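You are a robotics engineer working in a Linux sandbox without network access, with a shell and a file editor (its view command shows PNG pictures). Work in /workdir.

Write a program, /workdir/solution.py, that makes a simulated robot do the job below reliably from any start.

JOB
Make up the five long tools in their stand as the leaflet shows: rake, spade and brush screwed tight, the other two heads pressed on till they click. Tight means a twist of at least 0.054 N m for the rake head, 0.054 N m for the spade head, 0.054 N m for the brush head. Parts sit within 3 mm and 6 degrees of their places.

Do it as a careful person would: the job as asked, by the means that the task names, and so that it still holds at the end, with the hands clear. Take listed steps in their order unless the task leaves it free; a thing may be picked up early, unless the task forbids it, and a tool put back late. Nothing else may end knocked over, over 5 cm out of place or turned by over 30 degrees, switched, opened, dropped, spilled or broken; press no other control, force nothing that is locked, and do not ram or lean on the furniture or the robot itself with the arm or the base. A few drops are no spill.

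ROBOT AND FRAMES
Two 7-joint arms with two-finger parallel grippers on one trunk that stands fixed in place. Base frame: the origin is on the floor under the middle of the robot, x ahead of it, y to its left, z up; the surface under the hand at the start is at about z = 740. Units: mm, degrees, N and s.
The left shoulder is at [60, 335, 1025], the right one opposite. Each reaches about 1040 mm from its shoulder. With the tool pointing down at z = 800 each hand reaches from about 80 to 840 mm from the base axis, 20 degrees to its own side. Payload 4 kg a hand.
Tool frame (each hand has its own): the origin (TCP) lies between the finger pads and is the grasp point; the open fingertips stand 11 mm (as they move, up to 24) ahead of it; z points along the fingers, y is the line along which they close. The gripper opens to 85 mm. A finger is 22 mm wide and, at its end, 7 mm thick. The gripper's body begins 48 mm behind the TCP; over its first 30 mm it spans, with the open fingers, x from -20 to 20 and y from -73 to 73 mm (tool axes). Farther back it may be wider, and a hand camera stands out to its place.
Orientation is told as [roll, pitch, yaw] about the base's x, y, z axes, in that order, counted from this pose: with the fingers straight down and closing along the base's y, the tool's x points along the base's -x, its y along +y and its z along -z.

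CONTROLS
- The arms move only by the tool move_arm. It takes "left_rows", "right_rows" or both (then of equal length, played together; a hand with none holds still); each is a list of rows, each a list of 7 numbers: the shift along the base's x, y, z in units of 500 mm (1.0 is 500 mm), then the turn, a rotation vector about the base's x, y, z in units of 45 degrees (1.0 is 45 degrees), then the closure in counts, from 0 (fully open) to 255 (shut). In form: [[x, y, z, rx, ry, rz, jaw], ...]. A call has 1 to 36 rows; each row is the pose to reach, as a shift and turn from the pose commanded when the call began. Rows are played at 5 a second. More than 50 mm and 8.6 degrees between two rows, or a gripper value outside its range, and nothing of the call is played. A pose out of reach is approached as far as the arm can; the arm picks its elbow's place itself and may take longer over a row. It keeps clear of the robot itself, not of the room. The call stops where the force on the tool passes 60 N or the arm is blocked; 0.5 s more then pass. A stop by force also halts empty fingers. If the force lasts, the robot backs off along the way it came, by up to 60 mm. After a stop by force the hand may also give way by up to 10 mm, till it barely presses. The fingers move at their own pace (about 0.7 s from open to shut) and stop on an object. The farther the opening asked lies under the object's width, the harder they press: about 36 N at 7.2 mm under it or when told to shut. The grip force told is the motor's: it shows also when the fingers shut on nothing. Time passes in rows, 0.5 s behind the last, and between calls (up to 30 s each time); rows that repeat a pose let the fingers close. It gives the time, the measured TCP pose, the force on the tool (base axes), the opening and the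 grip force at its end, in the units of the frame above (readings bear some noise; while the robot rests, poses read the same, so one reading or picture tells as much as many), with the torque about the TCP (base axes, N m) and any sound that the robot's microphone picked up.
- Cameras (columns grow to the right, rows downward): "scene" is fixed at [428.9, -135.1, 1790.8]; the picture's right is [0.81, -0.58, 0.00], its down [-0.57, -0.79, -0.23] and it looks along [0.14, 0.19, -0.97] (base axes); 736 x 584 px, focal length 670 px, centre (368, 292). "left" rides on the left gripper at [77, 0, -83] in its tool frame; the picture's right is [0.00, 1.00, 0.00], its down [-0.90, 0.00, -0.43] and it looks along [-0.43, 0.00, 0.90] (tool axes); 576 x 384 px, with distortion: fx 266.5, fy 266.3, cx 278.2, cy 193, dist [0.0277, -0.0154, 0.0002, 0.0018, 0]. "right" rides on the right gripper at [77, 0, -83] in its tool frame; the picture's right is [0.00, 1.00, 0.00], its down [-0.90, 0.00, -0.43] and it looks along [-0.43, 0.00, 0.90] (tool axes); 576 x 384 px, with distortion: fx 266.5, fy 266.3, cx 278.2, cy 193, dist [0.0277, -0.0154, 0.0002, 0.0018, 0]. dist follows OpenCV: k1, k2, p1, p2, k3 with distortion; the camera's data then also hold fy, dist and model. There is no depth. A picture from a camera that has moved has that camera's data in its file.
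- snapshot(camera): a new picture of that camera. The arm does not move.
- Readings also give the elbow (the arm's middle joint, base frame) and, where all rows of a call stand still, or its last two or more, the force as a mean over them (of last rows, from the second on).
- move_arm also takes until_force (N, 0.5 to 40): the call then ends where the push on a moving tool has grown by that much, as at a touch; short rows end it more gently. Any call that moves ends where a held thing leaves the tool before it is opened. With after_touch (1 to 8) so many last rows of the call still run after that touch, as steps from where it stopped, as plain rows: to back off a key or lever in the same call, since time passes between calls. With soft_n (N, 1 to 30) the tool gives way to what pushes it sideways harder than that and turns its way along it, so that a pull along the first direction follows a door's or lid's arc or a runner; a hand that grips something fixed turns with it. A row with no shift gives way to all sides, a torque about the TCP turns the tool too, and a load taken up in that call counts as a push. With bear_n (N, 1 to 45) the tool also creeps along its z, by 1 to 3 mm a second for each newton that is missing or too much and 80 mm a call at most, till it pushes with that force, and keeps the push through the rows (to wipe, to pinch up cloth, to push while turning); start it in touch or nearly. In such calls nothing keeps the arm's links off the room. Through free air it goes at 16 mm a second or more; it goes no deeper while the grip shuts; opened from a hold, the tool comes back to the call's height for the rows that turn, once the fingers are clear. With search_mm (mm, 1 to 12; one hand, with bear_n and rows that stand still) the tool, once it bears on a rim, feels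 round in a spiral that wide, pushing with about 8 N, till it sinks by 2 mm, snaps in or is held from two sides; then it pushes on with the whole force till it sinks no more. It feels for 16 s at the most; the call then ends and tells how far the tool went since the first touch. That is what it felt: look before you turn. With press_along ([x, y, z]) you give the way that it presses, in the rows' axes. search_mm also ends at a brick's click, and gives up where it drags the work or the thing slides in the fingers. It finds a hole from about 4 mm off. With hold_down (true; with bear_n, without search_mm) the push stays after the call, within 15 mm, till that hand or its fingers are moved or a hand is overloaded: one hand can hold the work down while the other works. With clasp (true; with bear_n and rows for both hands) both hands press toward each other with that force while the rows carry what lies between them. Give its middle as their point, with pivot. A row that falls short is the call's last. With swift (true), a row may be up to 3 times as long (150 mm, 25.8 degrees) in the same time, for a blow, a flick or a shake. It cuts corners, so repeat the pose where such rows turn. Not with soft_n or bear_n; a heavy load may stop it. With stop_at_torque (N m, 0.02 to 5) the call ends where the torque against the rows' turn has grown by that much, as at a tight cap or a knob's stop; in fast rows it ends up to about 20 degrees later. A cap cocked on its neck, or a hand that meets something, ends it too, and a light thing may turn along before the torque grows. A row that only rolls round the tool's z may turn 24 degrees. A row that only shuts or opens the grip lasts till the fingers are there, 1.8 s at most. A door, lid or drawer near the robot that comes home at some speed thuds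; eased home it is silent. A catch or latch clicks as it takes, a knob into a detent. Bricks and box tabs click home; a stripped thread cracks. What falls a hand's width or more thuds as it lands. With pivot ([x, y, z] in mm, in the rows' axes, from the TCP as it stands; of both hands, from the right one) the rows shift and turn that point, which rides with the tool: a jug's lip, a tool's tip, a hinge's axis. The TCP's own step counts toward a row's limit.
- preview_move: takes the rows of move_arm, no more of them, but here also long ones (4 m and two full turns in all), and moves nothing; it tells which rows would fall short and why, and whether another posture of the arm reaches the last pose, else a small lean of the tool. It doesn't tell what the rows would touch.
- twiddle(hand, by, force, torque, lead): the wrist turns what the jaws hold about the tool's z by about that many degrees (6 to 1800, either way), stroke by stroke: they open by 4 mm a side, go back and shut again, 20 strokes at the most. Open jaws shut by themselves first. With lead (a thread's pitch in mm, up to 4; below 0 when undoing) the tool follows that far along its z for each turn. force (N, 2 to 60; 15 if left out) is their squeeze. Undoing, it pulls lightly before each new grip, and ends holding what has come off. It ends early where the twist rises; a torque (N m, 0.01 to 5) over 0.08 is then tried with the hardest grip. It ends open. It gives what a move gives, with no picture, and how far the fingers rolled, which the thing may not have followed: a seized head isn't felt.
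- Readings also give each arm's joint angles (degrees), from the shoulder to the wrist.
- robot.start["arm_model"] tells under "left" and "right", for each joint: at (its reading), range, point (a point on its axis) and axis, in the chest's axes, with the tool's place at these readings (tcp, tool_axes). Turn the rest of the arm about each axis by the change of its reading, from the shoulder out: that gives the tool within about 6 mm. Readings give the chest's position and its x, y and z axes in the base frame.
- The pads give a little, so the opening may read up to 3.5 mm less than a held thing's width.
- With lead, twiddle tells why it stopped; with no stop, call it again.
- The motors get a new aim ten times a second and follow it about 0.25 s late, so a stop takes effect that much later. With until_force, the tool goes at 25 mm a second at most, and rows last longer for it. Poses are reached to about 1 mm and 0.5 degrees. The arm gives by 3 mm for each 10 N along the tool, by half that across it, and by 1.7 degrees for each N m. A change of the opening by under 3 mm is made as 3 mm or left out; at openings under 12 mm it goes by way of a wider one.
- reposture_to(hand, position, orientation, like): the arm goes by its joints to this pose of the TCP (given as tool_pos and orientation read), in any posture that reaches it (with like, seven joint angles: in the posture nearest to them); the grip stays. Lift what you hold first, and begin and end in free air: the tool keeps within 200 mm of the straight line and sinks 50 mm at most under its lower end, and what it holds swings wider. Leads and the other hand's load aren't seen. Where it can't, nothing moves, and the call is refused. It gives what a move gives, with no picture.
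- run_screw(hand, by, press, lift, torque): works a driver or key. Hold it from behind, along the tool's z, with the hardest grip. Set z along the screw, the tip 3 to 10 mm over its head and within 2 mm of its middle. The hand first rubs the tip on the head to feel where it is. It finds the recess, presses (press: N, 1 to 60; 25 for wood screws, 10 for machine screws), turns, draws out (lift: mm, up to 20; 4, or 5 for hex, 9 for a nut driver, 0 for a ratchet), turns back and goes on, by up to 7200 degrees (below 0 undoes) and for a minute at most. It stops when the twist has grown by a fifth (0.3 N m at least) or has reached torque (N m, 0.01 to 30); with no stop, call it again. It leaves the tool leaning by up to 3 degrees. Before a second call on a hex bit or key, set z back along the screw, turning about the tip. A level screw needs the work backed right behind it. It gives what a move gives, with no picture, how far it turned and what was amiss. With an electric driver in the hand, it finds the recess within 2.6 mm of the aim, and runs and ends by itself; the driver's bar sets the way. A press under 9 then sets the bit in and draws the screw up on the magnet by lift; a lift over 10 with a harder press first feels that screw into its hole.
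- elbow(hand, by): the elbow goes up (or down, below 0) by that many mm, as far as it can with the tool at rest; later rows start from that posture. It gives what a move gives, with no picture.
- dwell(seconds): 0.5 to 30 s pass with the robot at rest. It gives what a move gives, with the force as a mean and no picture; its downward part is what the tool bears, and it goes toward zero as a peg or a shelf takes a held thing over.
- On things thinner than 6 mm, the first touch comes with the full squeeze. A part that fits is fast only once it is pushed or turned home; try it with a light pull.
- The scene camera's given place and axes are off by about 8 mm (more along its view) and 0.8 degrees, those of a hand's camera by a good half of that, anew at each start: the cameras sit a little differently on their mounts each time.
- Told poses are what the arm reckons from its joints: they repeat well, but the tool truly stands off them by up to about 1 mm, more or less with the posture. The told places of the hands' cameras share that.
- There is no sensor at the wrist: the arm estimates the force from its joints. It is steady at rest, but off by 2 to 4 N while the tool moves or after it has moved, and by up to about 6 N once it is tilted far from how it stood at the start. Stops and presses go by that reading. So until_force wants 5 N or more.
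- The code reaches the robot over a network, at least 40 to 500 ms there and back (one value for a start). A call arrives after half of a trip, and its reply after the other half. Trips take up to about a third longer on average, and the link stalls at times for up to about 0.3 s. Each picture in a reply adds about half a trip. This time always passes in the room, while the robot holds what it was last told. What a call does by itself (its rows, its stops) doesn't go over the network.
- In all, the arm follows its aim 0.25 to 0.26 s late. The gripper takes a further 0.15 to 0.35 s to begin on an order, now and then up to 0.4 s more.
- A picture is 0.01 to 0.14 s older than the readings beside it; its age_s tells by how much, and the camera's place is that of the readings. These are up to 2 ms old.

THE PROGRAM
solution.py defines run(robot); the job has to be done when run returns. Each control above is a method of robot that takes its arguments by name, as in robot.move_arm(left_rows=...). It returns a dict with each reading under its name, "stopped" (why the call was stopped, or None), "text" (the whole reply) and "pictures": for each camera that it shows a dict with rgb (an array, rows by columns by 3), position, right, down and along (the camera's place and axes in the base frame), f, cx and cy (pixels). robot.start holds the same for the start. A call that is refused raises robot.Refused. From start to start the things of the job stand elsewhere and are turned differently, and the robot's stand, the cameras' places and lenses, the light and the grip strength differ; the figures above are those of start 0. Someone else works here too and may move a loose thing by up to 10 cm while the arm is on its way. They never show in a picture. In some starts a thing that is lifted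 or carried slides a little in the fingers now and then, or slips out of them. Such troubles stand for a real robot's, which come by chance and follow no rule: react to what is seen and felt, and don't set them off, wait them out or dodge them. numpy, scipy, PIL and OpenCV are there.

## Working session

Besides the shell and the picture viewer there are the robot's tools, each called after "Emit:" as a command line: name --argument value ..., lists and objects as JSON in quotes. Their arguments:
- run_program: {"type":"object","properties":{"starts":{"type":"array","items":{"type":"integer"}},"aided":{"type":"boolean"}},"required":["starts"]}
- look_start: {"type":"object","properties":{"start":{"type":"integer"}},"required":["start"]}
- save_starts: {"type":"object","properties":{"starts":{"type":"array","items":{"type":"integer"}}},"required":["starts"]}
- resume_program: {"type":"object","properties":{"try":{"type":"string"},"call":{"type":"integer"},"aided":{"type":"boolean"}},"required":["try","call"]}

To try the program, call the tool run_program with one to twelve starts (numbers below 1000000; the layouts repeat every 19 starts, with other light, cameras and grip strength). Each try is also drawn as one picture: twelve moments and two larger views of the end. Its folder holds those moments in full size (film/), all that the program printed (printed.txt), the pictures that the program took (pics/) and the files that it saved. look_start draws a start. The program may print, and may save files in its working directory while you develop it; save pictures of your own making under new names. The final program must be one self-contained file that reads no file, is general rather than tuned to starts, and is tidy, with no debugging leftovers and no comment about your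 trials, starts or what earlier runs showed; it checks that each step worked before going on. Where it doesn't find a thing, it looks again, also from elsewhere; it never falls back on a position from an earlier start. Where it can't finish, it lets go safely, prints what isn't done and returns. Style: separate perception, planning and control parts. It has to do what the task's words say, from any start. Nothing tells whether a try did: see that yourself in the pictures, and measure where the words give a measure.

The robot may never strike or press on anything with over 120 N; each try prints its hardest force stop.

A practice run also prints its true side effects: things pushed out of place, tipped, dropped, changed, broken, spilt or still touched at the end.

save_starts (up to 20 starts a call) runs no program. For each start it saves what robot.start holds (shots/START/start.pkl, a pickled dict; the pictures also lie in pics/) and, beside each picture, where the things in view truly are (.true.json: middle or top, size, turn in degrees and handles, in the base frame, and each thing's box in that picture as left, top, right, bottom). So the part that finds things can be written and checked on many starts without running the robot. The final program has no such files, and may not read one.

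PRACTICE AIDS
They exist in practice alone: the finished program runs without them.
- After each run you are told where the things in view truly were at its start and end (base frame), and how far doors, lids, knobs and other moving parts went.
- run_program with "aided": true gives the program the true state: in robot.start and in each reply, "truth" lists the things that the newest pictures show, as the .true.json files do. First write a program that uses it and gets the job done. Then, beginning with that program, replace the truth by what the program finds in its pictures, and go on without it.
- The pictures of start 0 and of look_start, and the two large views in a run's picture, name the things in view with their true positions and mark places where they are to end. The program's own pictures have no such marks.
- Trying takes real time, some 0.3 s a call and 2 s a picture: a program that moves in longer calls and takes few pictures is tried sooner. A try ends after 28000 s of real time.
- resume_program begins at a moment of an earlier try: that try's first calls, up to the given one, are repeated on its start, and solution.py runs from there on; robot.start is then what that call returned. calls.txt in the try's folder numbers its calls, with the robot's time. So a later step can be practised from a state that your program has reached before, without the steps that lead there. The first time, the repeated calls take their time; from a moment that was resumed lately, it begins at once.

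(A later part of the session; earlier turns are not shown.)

```bash
cd /workdir/src; wc -l *; cat c2_job.py
```

```text
   82 a_geom.py
  137 b_things.py
  130 c1_hand.py
  462 c2_job.py
   74 kin.py
  127 p1_space.py
   85 p2_motion.py
  296 p3_plans.py
  252 s1_picture.py
  141 s2_stand.py
  224 s4_parts.py
 2010 total


# ======================================================================================================
# Control: both arms in the workplace
# ======================================================================================================

class Crew:
    """The two arms, of which one works at a time, and what they know of the workplace."""

    def __init__(self, robot):
        self.hands = self.left, self.right = Hand(robot, "left"), Hand(robot, "right")
        self.world, self.busy, self.rests = World(), None, {}
        for hand in self.hands:
            poses = [Pose(np.array([440.0, hand.chain.shoulder[1] * share, 1170.0]), tool_axes(0.0))
                     for share in (0.95, 0.8)]
            self.rests[hand] = next(Planner(hand.chain, hand.q, self.world).look(poses))

    def other(self, hand):
        return self.left if hand is self.right else self.right

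    def planner(self, hand, world=None):
        other = self.other(hand)
        return Planner(hand.chain, hand.q, world or self.world, arm_blocks(other.chain, self.rests[other]))

    def best(self, plan_with):
        """The cheaper of the two hands' plans, with the hand in place of the cost, or None."""
        plans = [(plan_with(self.planner(hand)), hand) for hand in self.hands]
        plans = [(plan[0] + 15.0 * (hand is not self.busy), hand, *plan[1:]) for plan, hand in plans if plan]
        return min(plans, key=lambda plan: plan[0])[1:] if plans else None

    def travel(self, hand, postures):
        """Goes through free air to the first of the postures to which there is a way."""
        other = self.other(hand)
        if self.busy is other:
            self.park(other)
        self.busy = hand
        reach = Reach(hand.chain, obstacles(self.world) + arm_blocks(other.chain, other.q), hand.opening, hand.load)
        for q in islice(postures, 8):
            for stops in ([q], [self.rests[hand], q]):
                routes = [reach.route(start, goal) for start, goal in zip([hand.q] + stops, stops)]
                if None not in routes and all(hand.swing(leg) for leg in chain(*routes)):
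                    return
        raise NoWay(f"the {hand.side} arm found no way")

    def park(self, hand):
        self.travel(hand, [self.rests[hand]])
        self.busy = None

    def look(self, poses, hand=None):
        """A picture from the first of the poses that the hand, or else either hand, can get to."""
        if hand is None:
            hands = sorted(self.hands, key=lambda hand: hand is not self.busy)
            hand = next((hand for hand in hands if any(True for _ in self.planner(hand).look(poses))), hands[0])
        self.travel(hand, self.planner(hand).look(poses))
        hand.open(85.0)
        return hand.picture()

    def looks(self, pose_lists, hand):
        """A picture for each list of poses that the hand can get to one of."""
        pictures = []
        for poses in pose_lists:
            with suppress(NoWay):
                pictures.append(self.look(poses, hand))
        return pictures

    # ---- finding things

    def look_round(self, turn_number=0):
        """Each hand's pictures of the mat from above; every other time from other spots."""
        near, far, middle, wide = [(480.0, 720.0, 40.0, 260.0), (550.0, 790.0, -50.0, 230.0),
                                   (440.0, 650.0, 130.0, 250.0)][turn_number % 3]
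        views = {}
        for hand in sorted(self.hands, key=lambda hand: hand is not self.busy):
            outer = min(middle + wide * np.sign(hand.chain.shoulder[1]), self.world.wall - 150.0)
            spots = [(near, outer), (far, outer), (far if hand is self.left else near, middle)]
            views[hand] = self.looks([[look_pose(np.array([x, y, TABLE]), height, 0.0, lean) for height in (350.0, 400.0)
                                       for lean in (STRAIGHT_DOWN, 18.0, 33.0, 10.0, 40.0)] for x, y in spots], hand)
        return views

    def locate_stand(self):
        """Looks round till the stand is found; gives the pictures."""
        for turn_number in range(3):
            views = self.look_round(turn_number)
            stand = find_stand(views[self.left] + views[self.right])
            if stand is not None:
                self.world.stand = stand
                return views
        raise Mishap("the stand is nowhere to be seen")

    def survey(self):
        """Finds the stand, the cameras' true places, the bounds of the workplace and the parts."""
        for hand in self.hands:
            hand.correct(np.zeros(9))
            self.park(hand)
        views, seen = self.locate_stand(), {}
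        pictures = views[self.left] + views[self.right]
        self.world = find_limits(pictures, self.world)
        for hand in sorted(self.hands, key=lambda hand: hand is not self.busy):
            stand, outward = self.world.stand, np.sign(hand.chain.shoulder[1])
            close = self.looks([[look_pose(stand.top, distance, stand.inward + outward * side * share, lean)
                                 for distance in (210.0, 250.0) for share in (1.0, 0.6, 0.0)]
                                for side, lean in ((25.0, 35.0), (0.0, 68.0), (-60.0, 40.0))], hand)
            seen[hand] = calibrate(views[hand] + close, stand)
            if seen[hand] is None:
                raise Mishap(f"the {hand.side} camera did not get a good view of the stand")
        self.world.stand = mean_stand([stand for _, stand in seen.values()])
        for hand, (fix, stand) in seen.items():
            hand.correct(np.r_[fix, self.world.stand.top - stand.top])
            for picture in views[hand]:
                picture.correct(hand.fix)
        self.world = find_limits(pictures, self.world)
        self.locate_parts(pictures)

    def locate_parts(self, pictures):
        """Finds the parts that are not in the stand: doubtful ones from close by, missing ones from elsewhere."""
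        wanted = [kind for panel in LEAFLET for kind, slot in panel if (kind.role, slot) not in self.world.fitted]
        visited, turn_numbers = [np.zeros(3)], [1, 2]
        while True:
            found = find_parts(pictures, self.world, wanted)
            self.world.loose = [part for _, part in found]
            doubtful = [part.middle for quality, part in found
                        if quality < CLEAR and np.linalg.norm(visited - part.middle, axis=1).min() > 50.0]
            if doubtful and len(visited) < 10:
                visited.append(doubtful[0])
                poses = [look_pose(doubtful[0], distance, side, lean) for distance in (230.0, 300.0, 370.0)
                         for side in (0.0, 40.0, -40.0) for lean in (STRAIGHT_DOWN, 12.0, 40.0)]
                with suppress(Mishap):
                    pictures = pictures + [self.look(poses)]
            elif len(found) < len(wanted) and turn_numbers:
                pictures = sum(self.look_round(turn_numbers.pop(0)).values(), pictures)
            else:
                return

    def measure(self, picture, kind, slot):
        """How far above its home in the stand a part is, or None if the picture does not show it there."""
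        stand = refit_stand(picture, self.world)
        if stand is None:
            return None
        self.world.stand = stand
        quality, height = refit_seated(picture, self.world, kind, slot)
        return height if quality > FAINT and -3.0 < height < 8.0 else None

    def inspect(self, kind, slot, hand=None):
        """Looks at a part's place in the stand, from a second side if need be; gives what `measure` gives."""
        for side in (0.0, 25.0):
            poses = [inspection(self.world.stand, slot, distance, side * way, lean)
                     for distance in (235.0, 270.0) for way in (1, -1) for lean in (62.0, 54.0, 70.0)]
            height = self.measure(self.look(poses, hand), kind, slot)
            if height is not None:
                self.world.fitted.add((kind.role, slot))
                return height
        self.world.fitted.discard((kind.role, slot))
        return None

    # ---- taking and putting down

    def pick(self, part, hand, grasp, posture):
        """Has a close look at a part, lifts it, and sees that it is well held."""
        name = part.kind.name
        self.travel(hand, [posture])
        hand.open(grasp.opening)
        quality, seen = refit_loose(hand.picture(), self.world, part)
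        if quality < FAIR:
            raise Mishap(f"the {name} is not where it was")
        self.world.loose = self.world.without(part).loose + [seen]
        grasp = grasp_of(seen, grasp.style)
        if self.planner(hand).pick(seen, grasp, 1.0) is None:
            raise Mishap(f"the {name} lies otherwise than planned for")
        near = grasp.pose.shifted(-30.0 * grasp.pose.R[:, 2])
        hand.go(grasp.hover)
        hand.go(near, step=15.0)
        hand.trim(near)
        if hand.line(hand.aim.shifted(grasp.pose.p - near.p), step=5.0, until_force=9.0):
            hand.go(grasp.hover)
            raise Mishap(f"the fingers met something at the {name}")
        hand.shut()
        if hand.holds(part.kind):
            hand.load, hand.grasp, self.world = grasp.held, grasp, self.world.without(seen)
            hand.go(grasp.lifted, step=12.0)
            quality, held = refit_held(hand.picture(), hand.load)
            if hand.holds(part.kind) and quality > FAIR:
                hand.load = held
                return
        self.set_down(hand, grasp)
        raise Mishap(f"the fingers did not get the {name} as they should")

    def set_down(self, hand, grasp):
        """Lowers what the hand holds to the table, lets go and backs off."""
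        if hand.width > 2.0 and hand.pose.p[2] > grasp.pose.p[2] + 2.0:
            hand.line(grasp.pose, step=4.0, until_force=8.0)
        hand.open(max(grasp.opening, hand.width + 8.0))
        hand.go(grasp.hover, step=15.0)

    def put_down(self, hand, suits):
        """Lays the held part on a free spot, if possible on one that suits."""
        planner = self.planner(hand)
        spots = chain(planner.put_down(hand.grasp, suits), planner.put_down(hand.grasp, lambda part: True))
        for part, grasp, posture in islice(spots, 5):
            if hand.holds(part.kind):
                with suppress(NoWay):
                    self.travel(hand, [posture])
                    self.set_down(hand, grasp)
                    self.world.loose.append(part)
                    return
        raise Mishap("the part could not be put down")


# ======================================================================================================
# Control: the job
# ======================================================================================================

THREAD, TIGHT = 4 * 360.0, 0.054     # how far a head turns before it seats, and the twist asked for (N m)
FEELING = [(0, 0), (-1, 0), (1, 0), (0, 1), (0, -1), (-2, 0), (2, 0)]


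class Job(Crew):
    def __init__(self, robot):
        super().__init__(robot)
        self.step, self.done, self.turned = None, set(), 0.0

    def run(self):
        try:
            self.persist(self.survey, recover=self.let_go)
            with suppress(GivenUp):
                self.persist(self.clear_the_way)
            for panel in LEAFLET:
                self.persist(lambda: self.work_through(panel), tries=10)
        except GivenUp:
            print("Giving up.")
        finally:
            self.finish()

    def persist(self, action, recover=None, tries=4):
        """Does something; after each mishap, takes stock and goes on."""
        for number in range(tries):
            try:
                if number:
                    (recover or self.take_stock)()
                return action()
            except Mishap as mishap:
                print(f"Setback: {mishap}.")
        raise GivenUp

    def let_go(self):
        """Gets the working hand empty and out into free air."""
        hand = self.busy
        if hand is None:
            return
        reach = Reach(hand.chain, obstacles(self.world), hand.opening, hand.load)
        if hand.load is not None and hand.width > 2.0:
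            if reach.hand_room([hand.pose]) < 5.0:
                hand.go(hand.aim.shifted(45.0 * Z), step=10.0)
            self.put_down(hand, self.fits_later)
        else:
            hand.open(max(hand.width, SCREW_OPENING))
            if reach.hand_room([hand.pose]) < 10.0:
                hand.go(hand.aim.shifted(-55.0 * hand.aim.R[:, 2]), step=15.0)

    def take_stock(self):
        self.let_go()
        views = self.locate_stand()
        if self.step is not None:
            self.inspect(*self.step)
        self.locate_parts(views[self.left] + views[self.right])

    def finish(self):
        for action in (self.let_go, self.drop_load, *(partial(self.park, hand) for hand in self.hands)):
            with suppress(Mishap):
                action()
        missing = [f"the {kind.name} at the {COLOURS[slot]} dot" for panel in LEAFLET for kind, slot in panel
                   if (kind, slot) not in self.done]
        print("Not done: " + ", ".join(missing) + "." if missing else "All five tools are made up.")

    def drop_load(self):
        """As a last resort, sets a held part down on whatever is below it."""
        hand = self.busy
        if hand is not None and hand.load is not None:
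            while hand.pose.p[2] > TABLE + 25.0 and not hand.sink(min(hand.pose.p[2] - TABLE - 20.0, 150.0), 8.0, 5.0):
                if hand.aim is hand.pose:
                    break
            hand.open(40.0)
            hand.go(hand.aim.shifted(-55.0 * hand.aim.R[:, 2]), step=15.0)

    # ---- the order of work

    def fits_later(self, part):
        """Whether a part could be fitted from where it is when its turn comes."""
        number = next(n for n, panel in enumerate(LEAFLET) if part.kind in dict(panel))
        slot = 2 if part.kind is FERRULE else part.kind.slot
        left = [other for other in self.world.loose if any(other.kind in dict(panel) for panel in LEAFLET[number + 1:])]
        handles = {("handle", other) for other in SLOTS if other != slot or number > 0}
        later = replace(self.world, loose=left + [part], fitted=self.world.fitted | handles)
        return any(self.planner(hand, later).pick_and_fit(part, slot) for hand in self.hands)

    def move_one_of(self, parts):
        """Brings one of the parts to a better spot; tells whether a hand could get at any."""
        for part in parts:
            plan = self.best(lambda planner: planner.pick_to_move(part))
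            if plan is not None:
                self.pick(part, *plan)
                self.put_down(plan[0], self.fits_later)
                return True
        return False

    def clear_the_way(self):
        """Brings out the parts that would be out of reach once the handles stand."""
        awkward = [part for part in self.world.loose if not self.fits_later(part)]
        while self.move_one_of(awkward):
            awkward = [part for part in awkward if part in self.world.loose]

    def work_through(self, panel):
        """Does the steps of one panel of the leaflet, in whichever order their parts can be got at."""
        for _ in range(3 * len(panel)):
            steps = [step for step in panel if step not in self.done]
            if not steps:
                return
            if not any(self.make_up(*step) for step in steps):
                parts = [part for part in self.world.loose if part.kind in dict(steps)]
                if not parts:
                    raise Mishap(f"the {steps[0][0].name} is nowhere to be seen")
                hindering = sorted(self.world.loose, key=lambda other: gap_between(other, parts[0]))[1:2]
                if not self.move_one_of(parts + hindering):
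                    raise Mishap(f"no hand can get at the {parts[0].kind.name}")
        raise Mishap("the work is not getting on")

    def make_up(self, kind, slot):
        """Does one step of the leaflet; tells whether there was a way to."""
        if (kind.role, slot) not in self.world.fitted:
            hole = self.world.stand.hole(slot)
            parts = sorted((p for p in self.world.loose if p.kind is kind), key=lambda p: np.linalg.norm(p.middle - hole))
            plans = ((part, self.best(lambda planner: planner.pick_and_fit(part, slot))) for part in parts)
            part, plan = next(((part, plan) for part, plan in plans if plan is not None), (None, None))
            if plan is None:
                return False
            self.step = None
            self.pick(part, *plan)
            self.step, self.turned = (kind, slot), 0.0
            self.fit(plan[0], kind, slot)
        self.step = kind, slot
        if kind.screwed:
            self.screw(kind)
        elif kind.role == "head":
            self.press(kind)
        height = self.inspect(kind, slot)
        if height is None or height > 2.0:
            raise Mishap(f"the {kind.name} is not home")
        self.done.add(self.step)
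        return True

    # ---- fitting

    def fit(self, hand, kind, slot):
        """Takes the held part to the stand and puts it in; if it does not go in, measures anew."""
        for distances in ((215.0, 250.0, 290.0), (250.0, 215.0, 290.0), (200.0, 230.0, 270.0)):
            fitting = self.sight(hand, kind, slot, distances)
            if fitting is not None and self.lower(hand, kind, fitting):
                hand.open(kind.width + 10.0)
                self.world.fitted.add((kind.role, slot))
                hand.go(hand.aim.shifted(fitting.withdrawn.p - fitting.home.p), step=15.0)
                return
        raise Mishap(f"the {kind.name} did not go in")

    def sight(self, hand, kind, slot, distances):
        """Measures the held part and the stand in one picture; gives the way in, or None if the stand does not show."""
        plan = self.planner(hand).fit(hand.load, slot, distances)
        if plan is None:
            raise Mishap(f"the {kind.name} cannot be fitted as it is held")
        self.travel(hand, plan[2])
        picture = hand.picture()
        quality, held = refit_held(picture, hand.load)
        if not hand.holds(kind) or quality < FAIR:
            raise Mishap(f"the {kind.name} has slipped")
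        stand = refit_stand(picture.behind(corners_of([held.carried_to(picture.tool)])), self.world)
        if stand is None:
            return None
        hand.load, self.world.stand = held, stand
        return Fitting.of(held, stand.seated(kind, slot), plan[1].swing)

    def lower(self, hand, kind, fitting):
        """Feels the part down into or onto its place, at spots round the one that was seen; tells whether it went."""
        depth, force, needed, pitch = {"handle": (14.0, 8.0, 8.0, 1.7), "ferrule": (22.0, 8.0, 16.0, 1.5),
                                       "head": (22.0, 13.0, 3.5, 2.4)}[kind.role]
        rim, home = fitting.home.p[2] + fitting.drop, fitting.home.p[2]
        hand.go(fitting.approach, step=15.0, turn_step=5.0)
        hand.go(fitting.entry, step=15.0)
        for back, aside in FEELING:
            above = fitting.above.shifted(pitch * (back * fitting.away + aside * np.cross(Z, fitting.away)))
            hand.go(above, step=10.0)
            hand.trim(above)
            hand.sink(6.0 + depth, force)
            if not hand.holds(kind):
                raise Mishap(f"the {kind.name} has slipped")
            if home - 2.0 < hand.pose.p[2] < rim - needed:
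                if kind.role != "head":
                    hand.sink(hand.pose.p[2] - home + 2.0, 10.0, step=5.0)
                return True
            hand.go(hand.aim.shifted((above.p[2] - hand.aim.p[2]) * Z), step=10.0)
        hand.go(fitting.entry)
        hand.go(fitting.approach)
        return False

    def come_to(self, head, plan_with):
        """Brings a hand before a head on its stud and has a look. Gives the hand, its plan and the head's home."""
        plan = self.best(plan_with)
        if plan is None:
            raise Mishap(f"no hand can get at the {head.name} on its handle")
        hand, move, postures = plan
        self.travel(hand, postures)
        hand.open(85.0)
        if self.measure(hand.picture(), head, head.slot) is None and self.inspect(head, head.slot, hand) is None:
            raise Mishap(f"the {head.name} is not on its stud")
        self.travel(hand, postures)
        return hand, replace(move, axis=self.world.stand.seated(head, head.slot).pose.p)

    def press(self, head):
        """Presses a head on with the side of the shut fingers, till it clicks."""
        hand, press = self.come_to(head, lambda planner: planner.pressing(head))
        hand.shut()
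        hand.go(press.entry, step=15.0, turn_step=5.0)
        hand.go(press.over, step=15.0)
        clicks = hand.clicks
        for force in (28.0, 38.0):
            if hand.clicks == clicks:
                hand.sink(15.0 + 1.3 * force, force, step=3.0)
                hand.go(press.over, step=10.0)
        hand.go(press.entry, step=15.0)

    def screw(self, head):
        """Turns a head stroke by stroke till it resists with the twist that is asked for."""
        hand, stroke = self.come_to(head, lambda planner: planner.screwing(head))
        hand.open(SCREW_OPENING)
        hand.go(stroke.entry, step=15.0, turn_step=5.0)
        hand.go(stroke.at(0.5), step=12.0)
        hand.follow((SCREW_OPENING, stroke.through(0.5, 0.0)))
        forth, back = (0.0, stroke.through(0.0, 1.0)), (SCREW_OPENING, stroke.through(1.0, 0.0))
        firm, limit = 0, max(self.turned, THREAD) + 720.0
        while True:
            self.turned += stroke.angle
            if self.turned <= THREAD and self.turned % 360 > stroke.angle:
                hand.follow(forth, back)
                continue
            hand.follow(forth)
            gripped, twist = hand.holds(head), hand.twist_about(stroke.axis)
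            hand.open(SCREW_OPENING)
            twist -= hand.twist_about(stroke.axis)
            note("twist", head.name, self.turned, round(twist, 3), gripped)
            firm = firm + 1 if twist > TIGHT and self.turned > THREAD else 0
            if firm == 2 or not gripped or self.turned > limit:
                break
            hand.follow(back)
        hand.follow((SCREW_OPENING, stroke.through(1.0, 0.5)))
        hand.go(stroke.entry, step=15.0)
        if firm < 2:
            raise Mishap(f"the {head.name} did not get tight")


def note(*what):
    pass


def run(robot):
    Job(robot).run()
```

```bash
cd /workdir/src; cat p3_plans.py b_things.py
```

```text
# ======================================================================================================
# Planning: looks, grasps, and the ways into the stand
# ======================================================================================================

CAMERA_AXIS = unit([-0.43, 0.0, 0.90])
STRAIGHT_DOWN = 25.5    # the lean at which a hand's camera looks straight down
TABLE_GAP = 1.5         # left between the fingers and the table
SCREW_OPENING = 22.0


def look_pose(target, distance, camera_side=0.0, lean=STRAIGHT_DOWN):
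    R = tool_axes(camera_side, lean)
    return Pose(target - R @ (distance * CAMERA_AXIS + CAMERA_PLACE), R)


def inspection(stand, slot, distance=235.0, side=0.0, lean=62.0):
    """From here the camera sees one whole tool and the marks on the stand."""
    return look_pose(stand.hole(slot) + 55.0 * Z, distance, stand.inward + side, lean)


def between(a, b, count):
    shift, twist = a.way_to(b)
    return [Pose(a.p + share * shift, Rotation.from_rotvec(share * twist, degrees=True).as_matrix() @ a.R)
            for share in np.linspace(0.0, 1.0, count)]


@dataclass(frozen=True, eq=False)
class Grasp:
    """Where the fingers shut on a part, how wide they come, and how the part then sits in the tool's frame."""
    pose: Pose
    opening: float
    held: Part
    style: tuple
    cost: float

    @property
    def hover(self):
        return self.pose.shifted(-90.0 * self.pose.R[:, 2])

    @property
    def lifted(self):
        return self.pose.shifted(45.0 * Z)


def grasp_of(part, style, cost=0.0):
    """The style is the bearing of the camera from a lying part's tip or a standing part's face, the lean, the
    angle by which the fingers will swing the part into line, and the room between fingers and part."""
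    side, lean, askew, play = style
    kind, sin, cos = part.kind, np.sin(np.radians(lean)), np.cos(np.radians(lean))
    tip_height = TABLE_GAP + FINGER_HALF_WIDTH * abs(sin)
    if part.steep:
        facing = bearing(part.pose.R[:, 0]) + side
        part = Part.standing(kind, part.pose.p, facing)
        tip = part.pose.p + heading(facing) * FINGER_HALF_WIDTH * cos * np.sign(lean)
    else:
        direction = bearing(part.axis) + askew
        part, facing = Part.lying(kind, part.middle, direction), direction + side
        rise, slant = part.at(7)[2] - TABLE - tip_height, sin * np.cos(np.radians(side))
        edge = min((FINGER_HALF_WIDTH - rise * slant) / cos, rise * cos / slant if slant > 0.01 else np.inf)
        tip = part.at(kind.hold) - heading(direction) * edge
    R = tool_axes(facing, lean)
    pose = Pose(np.array([*tip[:2], TABLE + tip_height]) - R[:, 2] * fingertip(kind.width), R)
    return Grasp(pose, kind.width + 2 * play, part.held_by(pose), style, cost)


def fitting_grasps(part):
    """Grasps with which a part can go straight into the stand, the best first."""
    if part.steep:
        styles = [((side, lean, 0.0, play), abs(lean - 38.0) + 4 * (7.0 - play))
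                  for lean in (38.0, 46.0, 54.0, 33.0) for side in np.arange(0.0, 360.0, 15.0) for play in (7.0, 4.0)]
    else:
        styles = [((0.0, lean, askew, play), abs(lean + 12.0) + 4 * (6.0 - play))
                  for lean in (-12.0, -5.0, -19.0) for play in (6.0, 4.0) for askew in (0.0, 180.0)[:1 + (part.kind is FERRULE)]]
    return sorted((grasp_of(part, *style) for style in styles), key=lambda grasp: grasp.cost)


def moving_grasps(part):
    """Grasps that only have to bring a part to a better spot on the table."""
    leans = (12.0, -12.0, 25.0, 38.0, 52.0)
    if part.steep:
        styles = [((side, lean, 0.0, play), abs(lean) / 4 + 4 * (7.0 - play))
                  for lean in leans for side in np.arange(0.0, 360.0, 20.0) for play in (7.0, 4.0)]
    else:
        styles = [((side, lean, askew, play), abs(lean) / 4 + abs(askew) + 2 * (11.0 - play))
                  for lean in leans for side in (0.0, 180.0) for askew in (0.0, 15.0, -15.0, 30.0, -30.0)
                  for play in (11.0, 6.0)]
    return sorted((grasp_of(part, *style) for style in styles), key=lambda grasp: grasp.cost)


def carrying(held, goal):
    """The tool pose that brings a held part to where `goal` is."""
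    R = goal.pose.R @ held.pose.R.T
    return Pose(goal.pose.p - R @ held.pose.p, R)


@dataclass(frozen=True, eq=False)
class Fitting:
    """The tool poses of a part's way into the stand."""
    home: Pose
    drop: float         # how far above its home the part is clear of the stand and the handle
    away: np.ndarray    # the level way back from the stand
    swing: float

    @staticmethod
    def of(held, seated, swing):
        seated = Part(seated.kind, seated.pose.turned(turn(Z, swing)))
        drop = {"handle": HOLE_DEPTH, "ferrule": HANDLES[0].length - GRIP_LENGTH, "head": 10.0}[seated.kind.role]
        return Fitting(carrying(held, seated), drop, -seated.pose.R[:, 0], swing)

    @property
    def above(self):
        return self.home.shifted((self.drop + 6.0) * Z)

    @property
    def entry(self):
        return self.above.shifted(10.0 * Z)

    @property
    def approach(self):
        return self.entry.shifted(55.0 * self.away)

    @property
    def withdrawn(self):
        return self.home.shifted(60.0 * self.away + 15.0 * Z)

    def sighting(self, dot, distance):
        """From here the camera sees both the held part and the marks on the stand."""
        lean = np.degrees(np.arccos(-self.home.R[2, 2]))
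        return look_pose(dot, distance, bearing(-self.away), min(lean, 62.0))


@dataclass(frozen=True, eq=False)
class Stroke:
    """A clockwise swing of the level hand round the socket of a head."""
    axis: np.ndarray
    first: float
    last: float

    @property
    def angle(self):
        return self.first - self.last

    def at(self, share):
        R = tool_axes(self.first - share * self.angle, 78.0)
        return Pose(self.axis + 2.0 * Z - R[:, 2] * (fingertip(2 * SOCKET_RADIUS) - 8.0), R)

    def through(self, start, end):
        count = int(np.ceil(abs(end - start) * self.angle / 8.0))
        return [self.at(share) for share in np.linspace(start, end, count + 1)[1:]]

    @property
    def entry(self):
        return self.at(0.5).shifted(-55.0 * self.at(0.5).R[:, 2])


@dataclass(frozen=True, eq=False)
class Press:
    """The level hand with shut fingers over the top of a head."""
    axis: np.ndarray
    length: float
    side: float

    @property
    def over(self):
        R = tool_axes(self.side, 78.0)
        return Pose(self.axis + (self.length + FINGER_HALF_WIDTH + 14.0) * Z - R[:, 2] * (fingertip(0.0) - 3.0), R)

    @property
    def entry(self):
        return self.over.shifted(-55.0 * heading(self.side))


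class Planner:
    """Plans for one arm in the world as it is known, while the other arm rests."""

    def __init__(self, chain, q, world, others=()):
        self.chain, self.q, self.world, self.others = chain, q, world, list(others)

    def reach(self, opening, load=None, world=None):
        return Reach(self.chain, obstacles(world or self.world) + self.others, opening, load)

    def look(self, poses):
        """Postures for those of the poses that are in reach and free for the open hand."""
        reach = self.reach(85.0)
        for pose in poses:
            if self.chain.stretch(pose) > 10.0 and reach.hand_room([pose]) > 15.0:
                yield from (q for _, q in reach.postures([pose], self.q)[:2])

    def pick(self, part, grasp, margin=2.5):
        """(cost, posture) over the part for a grasp, or None."""
        poses = [grasp.hover, grasp.pose, grasp.lifted]
        if min(self.chain.stretch(pose) for pose in poses) < 10.0:
            return None
        reach = self.reach(grasp.opening, world=self.world.without(part))
        room = reach.hand_room(between(grasp.hover, grasp.pose, 7) + between(grasp.pose, grasp.lifted, 4))
        postures = reach.postures(poses, self.q) if room > margin else []
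        return (grasp.cost + postures[0][0] + 5 * max(8.0 - room, 0.0), postures[0][1]) if postures else None

    def fit(self, held, slot, distances=(215.0, 250.0, 290.0)):
        """(cost, fitting, postures to sight it from) for bringing a held part into the stand, or None."""
        kind, world = held.kind, self.world
        near = self.reach(kind.width + 14.0, world=replace(world, fitted={f for f in world.fitted if f[1] != slot}))
        laden, found = self.reach(kind.width, held), []
        for swing in (0.0, 15.0, -15.0, 30.0, -30.0) if kind in (FERRULE, BRUSH, TAMPER) else (0.0,):
            fitting = Fitting.of(held, world.stand.seated(kind, slot), swing)
            poses = [fitting.approach, fitting.above, fitting.home, fitting.withdrawn]
            for distance in distances if near.hand_room(poses) > 5.0 else ():
                sighting = fitting.sighting(world.stand.dot(slot), distance)
                clear = laden.hand_room([sighting]) > 12.0 and laden.hand_room(between(sighting, poses[0], 6)) > 5.0
                postures = near.postures([sighting, *poses], self.q) if clear else []
                if postures:
                    found.append((postures[0][0] + abs(swing), fitting, [q for _, q in postures]))
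                    break
            if found and found[-1][0] < 45.0:
                break
        return min(found, key=lambda plan: plan[0], default=None)

    def pick_and_fit(self, part, slot):
        """(cost, grasp, posture) for the best grasp that takes a part straight into the stand, or None."""
        best, fits = None, {}
        for grasp in fitting_grasps(part):
            if best is not None and grasp.cost > best[0] - 15.0:
                break
            pick, lean = self.pick(part, grasp), grasp.style[1]
            if pick is not None and lean not in fits:
                fits[lean] = self.fit(grasp.held, slot)
            if pick is not None and fits[lean] is not None and (best is None or pick[0] < best[0]):
                best = (pick[0], grasp, pick[1], fits[lean][0])
        return None if best is None else (best[0] + best[3], best[1], best[2])

    def pick_to_move(self, part):
        """(cost, grasp, posture) for the best grasp that gets a part off its spot, or None."""
        best = None
        for grasp in moving_grasps(part):
            if best is not None and grasp.cost > best[0] - 15.0:
                break
            pick = self.pick(part, grasp)
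            if pick is not None and (best is None or pick[0] < best[0]):
                best = (pick[0], grasp, pick[1])
        return best

    def put_down(self, grasp, suits):
        """Yields (part, grasp, posture) for free spots where the part that a grasp took can be let go."""
        world, part = self.world, grasp.held.carried_to(grasp.pose)
        reach, space = self.reach(grasp.opening), Space(obstacles(world)[1:])
        spots = np.array([[x, y, part.middle[2]] for x in np.arange(world.front + 60.0, 760.0, 30.0)
                          for y in np.arange(world.border + 50.0, world.wall - 80.0, 30.0)])
        spots = spots[spots[:, 0] > world.front + 30.0 + part.kind.length / 2]
        room = space.room(np.c_[spots, np.full(len(spots), part.kind.length / 2)][:, None])
        awkward = np.linalg.norm(spots[:, :2] - [540.0, 0.6 * self.chain.shoulder[1]], axis=1) - 3 * room.clip(0, 60)
        for spot in spots[np.argsort(np.where(room > 15.0, awkward, np.inf))[:min(25, (room > 15.0).sum())]]:
            for direction in (0.0, 45.0, -45.0, 90.0, -90.0, 135.0, -135.0, 180.0):
                spin_by = turn(Z, direction - bearing(part.pose.R[:, 0] if part.steep else part.axis))
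                moved = replace(grasp, pose=grasp.pose.turned(spin_by, part.middle).shifted(spot - part.middle))
                poses, there = [moved.lifted, moved.pose, moved.hover], moved.held.carried_to(moved.pose)
                postures = reach.postures(poses, self.q) if reach.hand_room(poses) > 8.0 else []
                if postures and suits(there):
                    yield there, moved, postures[0][1]

    def lead_in(self, slot, side, poses):
        """(cost, posture) for looking at a tool, such that the arm can go on from there through some poses."""
        reach = self.reach(85.0)
        for distance in (235.0, 270.0):
            view = inspection(self.world.stand, slot, distance, side - self.world.stand.inward)
            postures = reach.postures([view, *poses], self.q) if reach.hand_room([view]) > 15.0 else []
            if postures:
                return postures
        return []

    def screwing(self, head):
        """(cost, stroke, postures to look from) for the widest stroke round a head on its stud, or None."""
        world, axis = self.world, self.world.stand.seated(head, head.slot).pose.p
        reach = self.reach(SCREW_OPENING, world=replace(world, fitted={f for f in world.fitted if f[1] != head.slot}))
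        sides = world.stand.inward + np.arange(50.0, -51.0, -5.0)
        poses = [Stroke(axis, side, side).at(0.0) for side in sides]
        free = [reach.hand_room([pose]) > 6.0 and self.chain.stretch(pose) > 10.0 for pose in poses]
        strokes = [Stroke(axis, sides[a], sides[b]) for a in range(len(sides)) for b in range(a + 6, len(sides))
                   if all(free[a:b + 1])]
        for stroke in sorted(strokes, key=lambda stroke: -stroke.angle):
            poses = [stroke.entry, *map(stroke.at, (0.5, 0.0, 0.5, 1.0))]
            postures = self.lead_in(head.slot, stroke.last + stroke.angle / 2, poses)
            if postures:
                return postures[0][0] - stroke.angle, stroke, [q for _, q in postures]
        return None

    def pressing(self, head):
        """(cost, press, postures to look from) for pressing a head on, or None."""
        axis = self.world.stand.seated(head, head.slot).pose.p
        for side in self.world.stand.inward + np.array([0.0, 20.0, -20.0]):
            press = Press(axis, head.length, side)
            postures = self.lead_in(head.slot, side, [press.entry, press.over])
            if postures:
                return postures[0][0], press, [q for _, q in postures]
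        return None


# ======================================================================================================
# The kit, and what is known of the workplace
# ======================================================================================================

COLOURS = ("red", "yellow", "green", "blue", "white")
SLOTS = range(5)
TABLE = 740.0
STAND_HALF, STAND_HEIGHT = np.array([147.0, 40.0]), 42.0
HOLE_PITCH, HOLE_ROW, HOLE_SIDE, HOLE_DEPTH, DOT_ROW, DOT_RADIUS = 55.0, 8.0, 16.7, 32.0, -20.0, 8.0
GRIP_LENGTH, SHAFT_END, SHAFT_RADIUS, STUD_RADIUS = 80.0, 150.0, 4.0, 2.5
SOCKET_LENGTH, SOCKET_RADIUS = 14.0, 6.75
LEAFLET_HALF, LEAFLET_LENGTH, LEAFLET_SLOPE = 210.0, 345.0, 51.0


@dataclass(frozen=True)
class Kind:
    """A sort of part. Lengths along it count from its base: the butt of a handle, the mouth of a head."""
    name: str
    role: str
    slot: int
    length: float
    width: float        # across the fingers, where it is gripped
    hold: float         # how far along it the fingers may reach
    bulk: tuple         # the greatest half width and half thickness
    rest: tuple         # height of the base and slope of the axis as it lies on the table
    screwed: bool = False


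HANDLES = [Kind(f"{colour} handle", "handle", slot, 160.0, 16.0, 77.0, (8.0, 8.0), (8.0, 0.0))
           for slot, colour in enumerate(COLOURS)]
FERRULE = Kind("ferrule", "ferrule", -1, 15.0, 16.0, 19.0, (8.0, 8.0), (8.0, 0.0))
RAKE = Kind("rake", "head", 0, 44.0, 13.5, 15.5, (14.0, 6.75), (9.3, -11.0), screwed=True)
SPADE = Kind("spade", "head", 1, 52.0, 13.5, 15.5, (12.0, 6.75), (8.9, -9.0), screwed=True)
BRUSH = Kind("brush", "head", 2, 40.0, 13.5, 15.5, (7.5, 7.5), (6.75, 1.0), screwed=True)
TAMPER = Kind("tamper", "head", 3, 42.0, 13.5, 11.5, (13.5, 13.5), (7.9, 7.5))
WIPER = Kind("wiper", "head", 4, 46.0, 13.5, 13.5, (14.0, 8.0), (8.0, 0.0))
HEADS = [RAKE, SPADE, BRUSH, TAMPER, WIPER]
# The leaflet's panels, as lists of (kind of part, its slot in the stand).
LEAFLET = [list(zip(HANDLES, SLOTS)), [(FERRULE, slot) for slot in SLOTS],
           [(head, head.slot) for head in HEADS[:3]], [(head, head.slot) for head in HEADS[3:]]]


@dataclass(frozen=True, eq=False)
class Part:
    """A part and its frame: the origin is its base, z its axis, y the way in which it is widest."""
    kind: Kind
    pose: Pose

    @staticmethod
    def lying(kind, middle, direction):
        height, slope = kind.rest
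        R = turn(Z, direction) @ turn(Y, 90.0 - slope)
        base = np.array([*middle[:2], 0.0]) - R[:, 2] * kind.length / 2
        return Part(kind, Pose(np.array([*base[:2], TABLE + height]), R))

    @staticmethod
    def standing(kind, base, facing=0.0):
        return Part(kind, Pose(np.asarray(base, float), turn(Z, facing)))

    @property
    def axis(self):
        return self.pose.R[:, 2]

    @property
    def steep(self):
        return abs(self.axis[2]) > 0.7

    @property
    def raised(self):
        """Whether it leans, stands on its head or lies on something, as it may after a fall."""
        return self.middle[2] > TABLE + 15.0

    @property
    def middle(self):
        return self.at(self.kind.length / 2)

    def at(self, length):
        return self.pose.p + length * self.axis

    def held_by(self, tool):
        """The same part, told in the tool's frame."""
        return Part(self.kind, Pose(tool.local(self.pose.p), tool.R.T @ self.pose.R))

    def carried_to(self, tool):
        """A part told in the tool's frame, now in the base frame."""
        return Part(self.kind, Pose(tool.world(self.pose.p), tool.R @ self.pose.R))


@dataclass(frozen=True, eq=False)
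class Stand:
    """The middle of the stand's top, and the bearing from its red end to its white end."""
    top: np.ndarray
    yaw: float

    @property
    def pose(self):
        return Pose(self.top, turn(Z, self.yaw))

    @property
    def inward(self):
        """The bearing, square to the row of holes, that leads away from the robot."""
        return wrap(2 * (self.yaw + 90.0)) / 2

    def is_under(self, points, margin=0.0):
        return (np.abs(self.pose.local(points)[..., :2]) < STAND_HALF + margin).all(axis=-1)

    def hole(self, slot):
        return self.pose.world([(slot - 2) * HOLE_PITCH, HOLE_ROW, 0.0])

    def dot(self, slot):
        return self.pose.world([(slot - 2) * HOLE_PITCH, DOT_ROW, 0.6])

    def seated(self, kind, slot):
        """A part as it sits when it is home."""
        height = {"handle": 0.0, "ferrule": GRIP_LENGTH, "head": SHAFT_END}[kind.role] - HOLE_DEPTH
        return Part.standing(kind, self.hole(slot) + height * Z, self.inward)


@dataclass
class World:
    """What is known of the workplace. The first values are cautious limits that hold until it has been seen."""
    front: float = 300.0        # x of the table's edge
    wall: float = 470.0         # y of the wall on the left
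    border: float = -450.0      # y where the neighbour's mat begins
    leaflet: tuple = (np.array([760.0, 0.0]), 0.0, 600.0)   # middle of its foot, bearing of its lean, half width
    stand: Stand = None
    loose: list = field(default_factory=list)
    fitted: set = field(default_factory=set)                # (role, slot)

    def without(self, part):
        return replace(self, loose=[other for other in self.loose if other is not part])

    def in_stand(self):
        kinds = {"handle": HANDLES, "ferrule": [FERRULE] * 5, "head": HEADS}
        return [self.stand.seated(kinds[role][slot], slot) for role, slot in sorted(self.fitted)]
```

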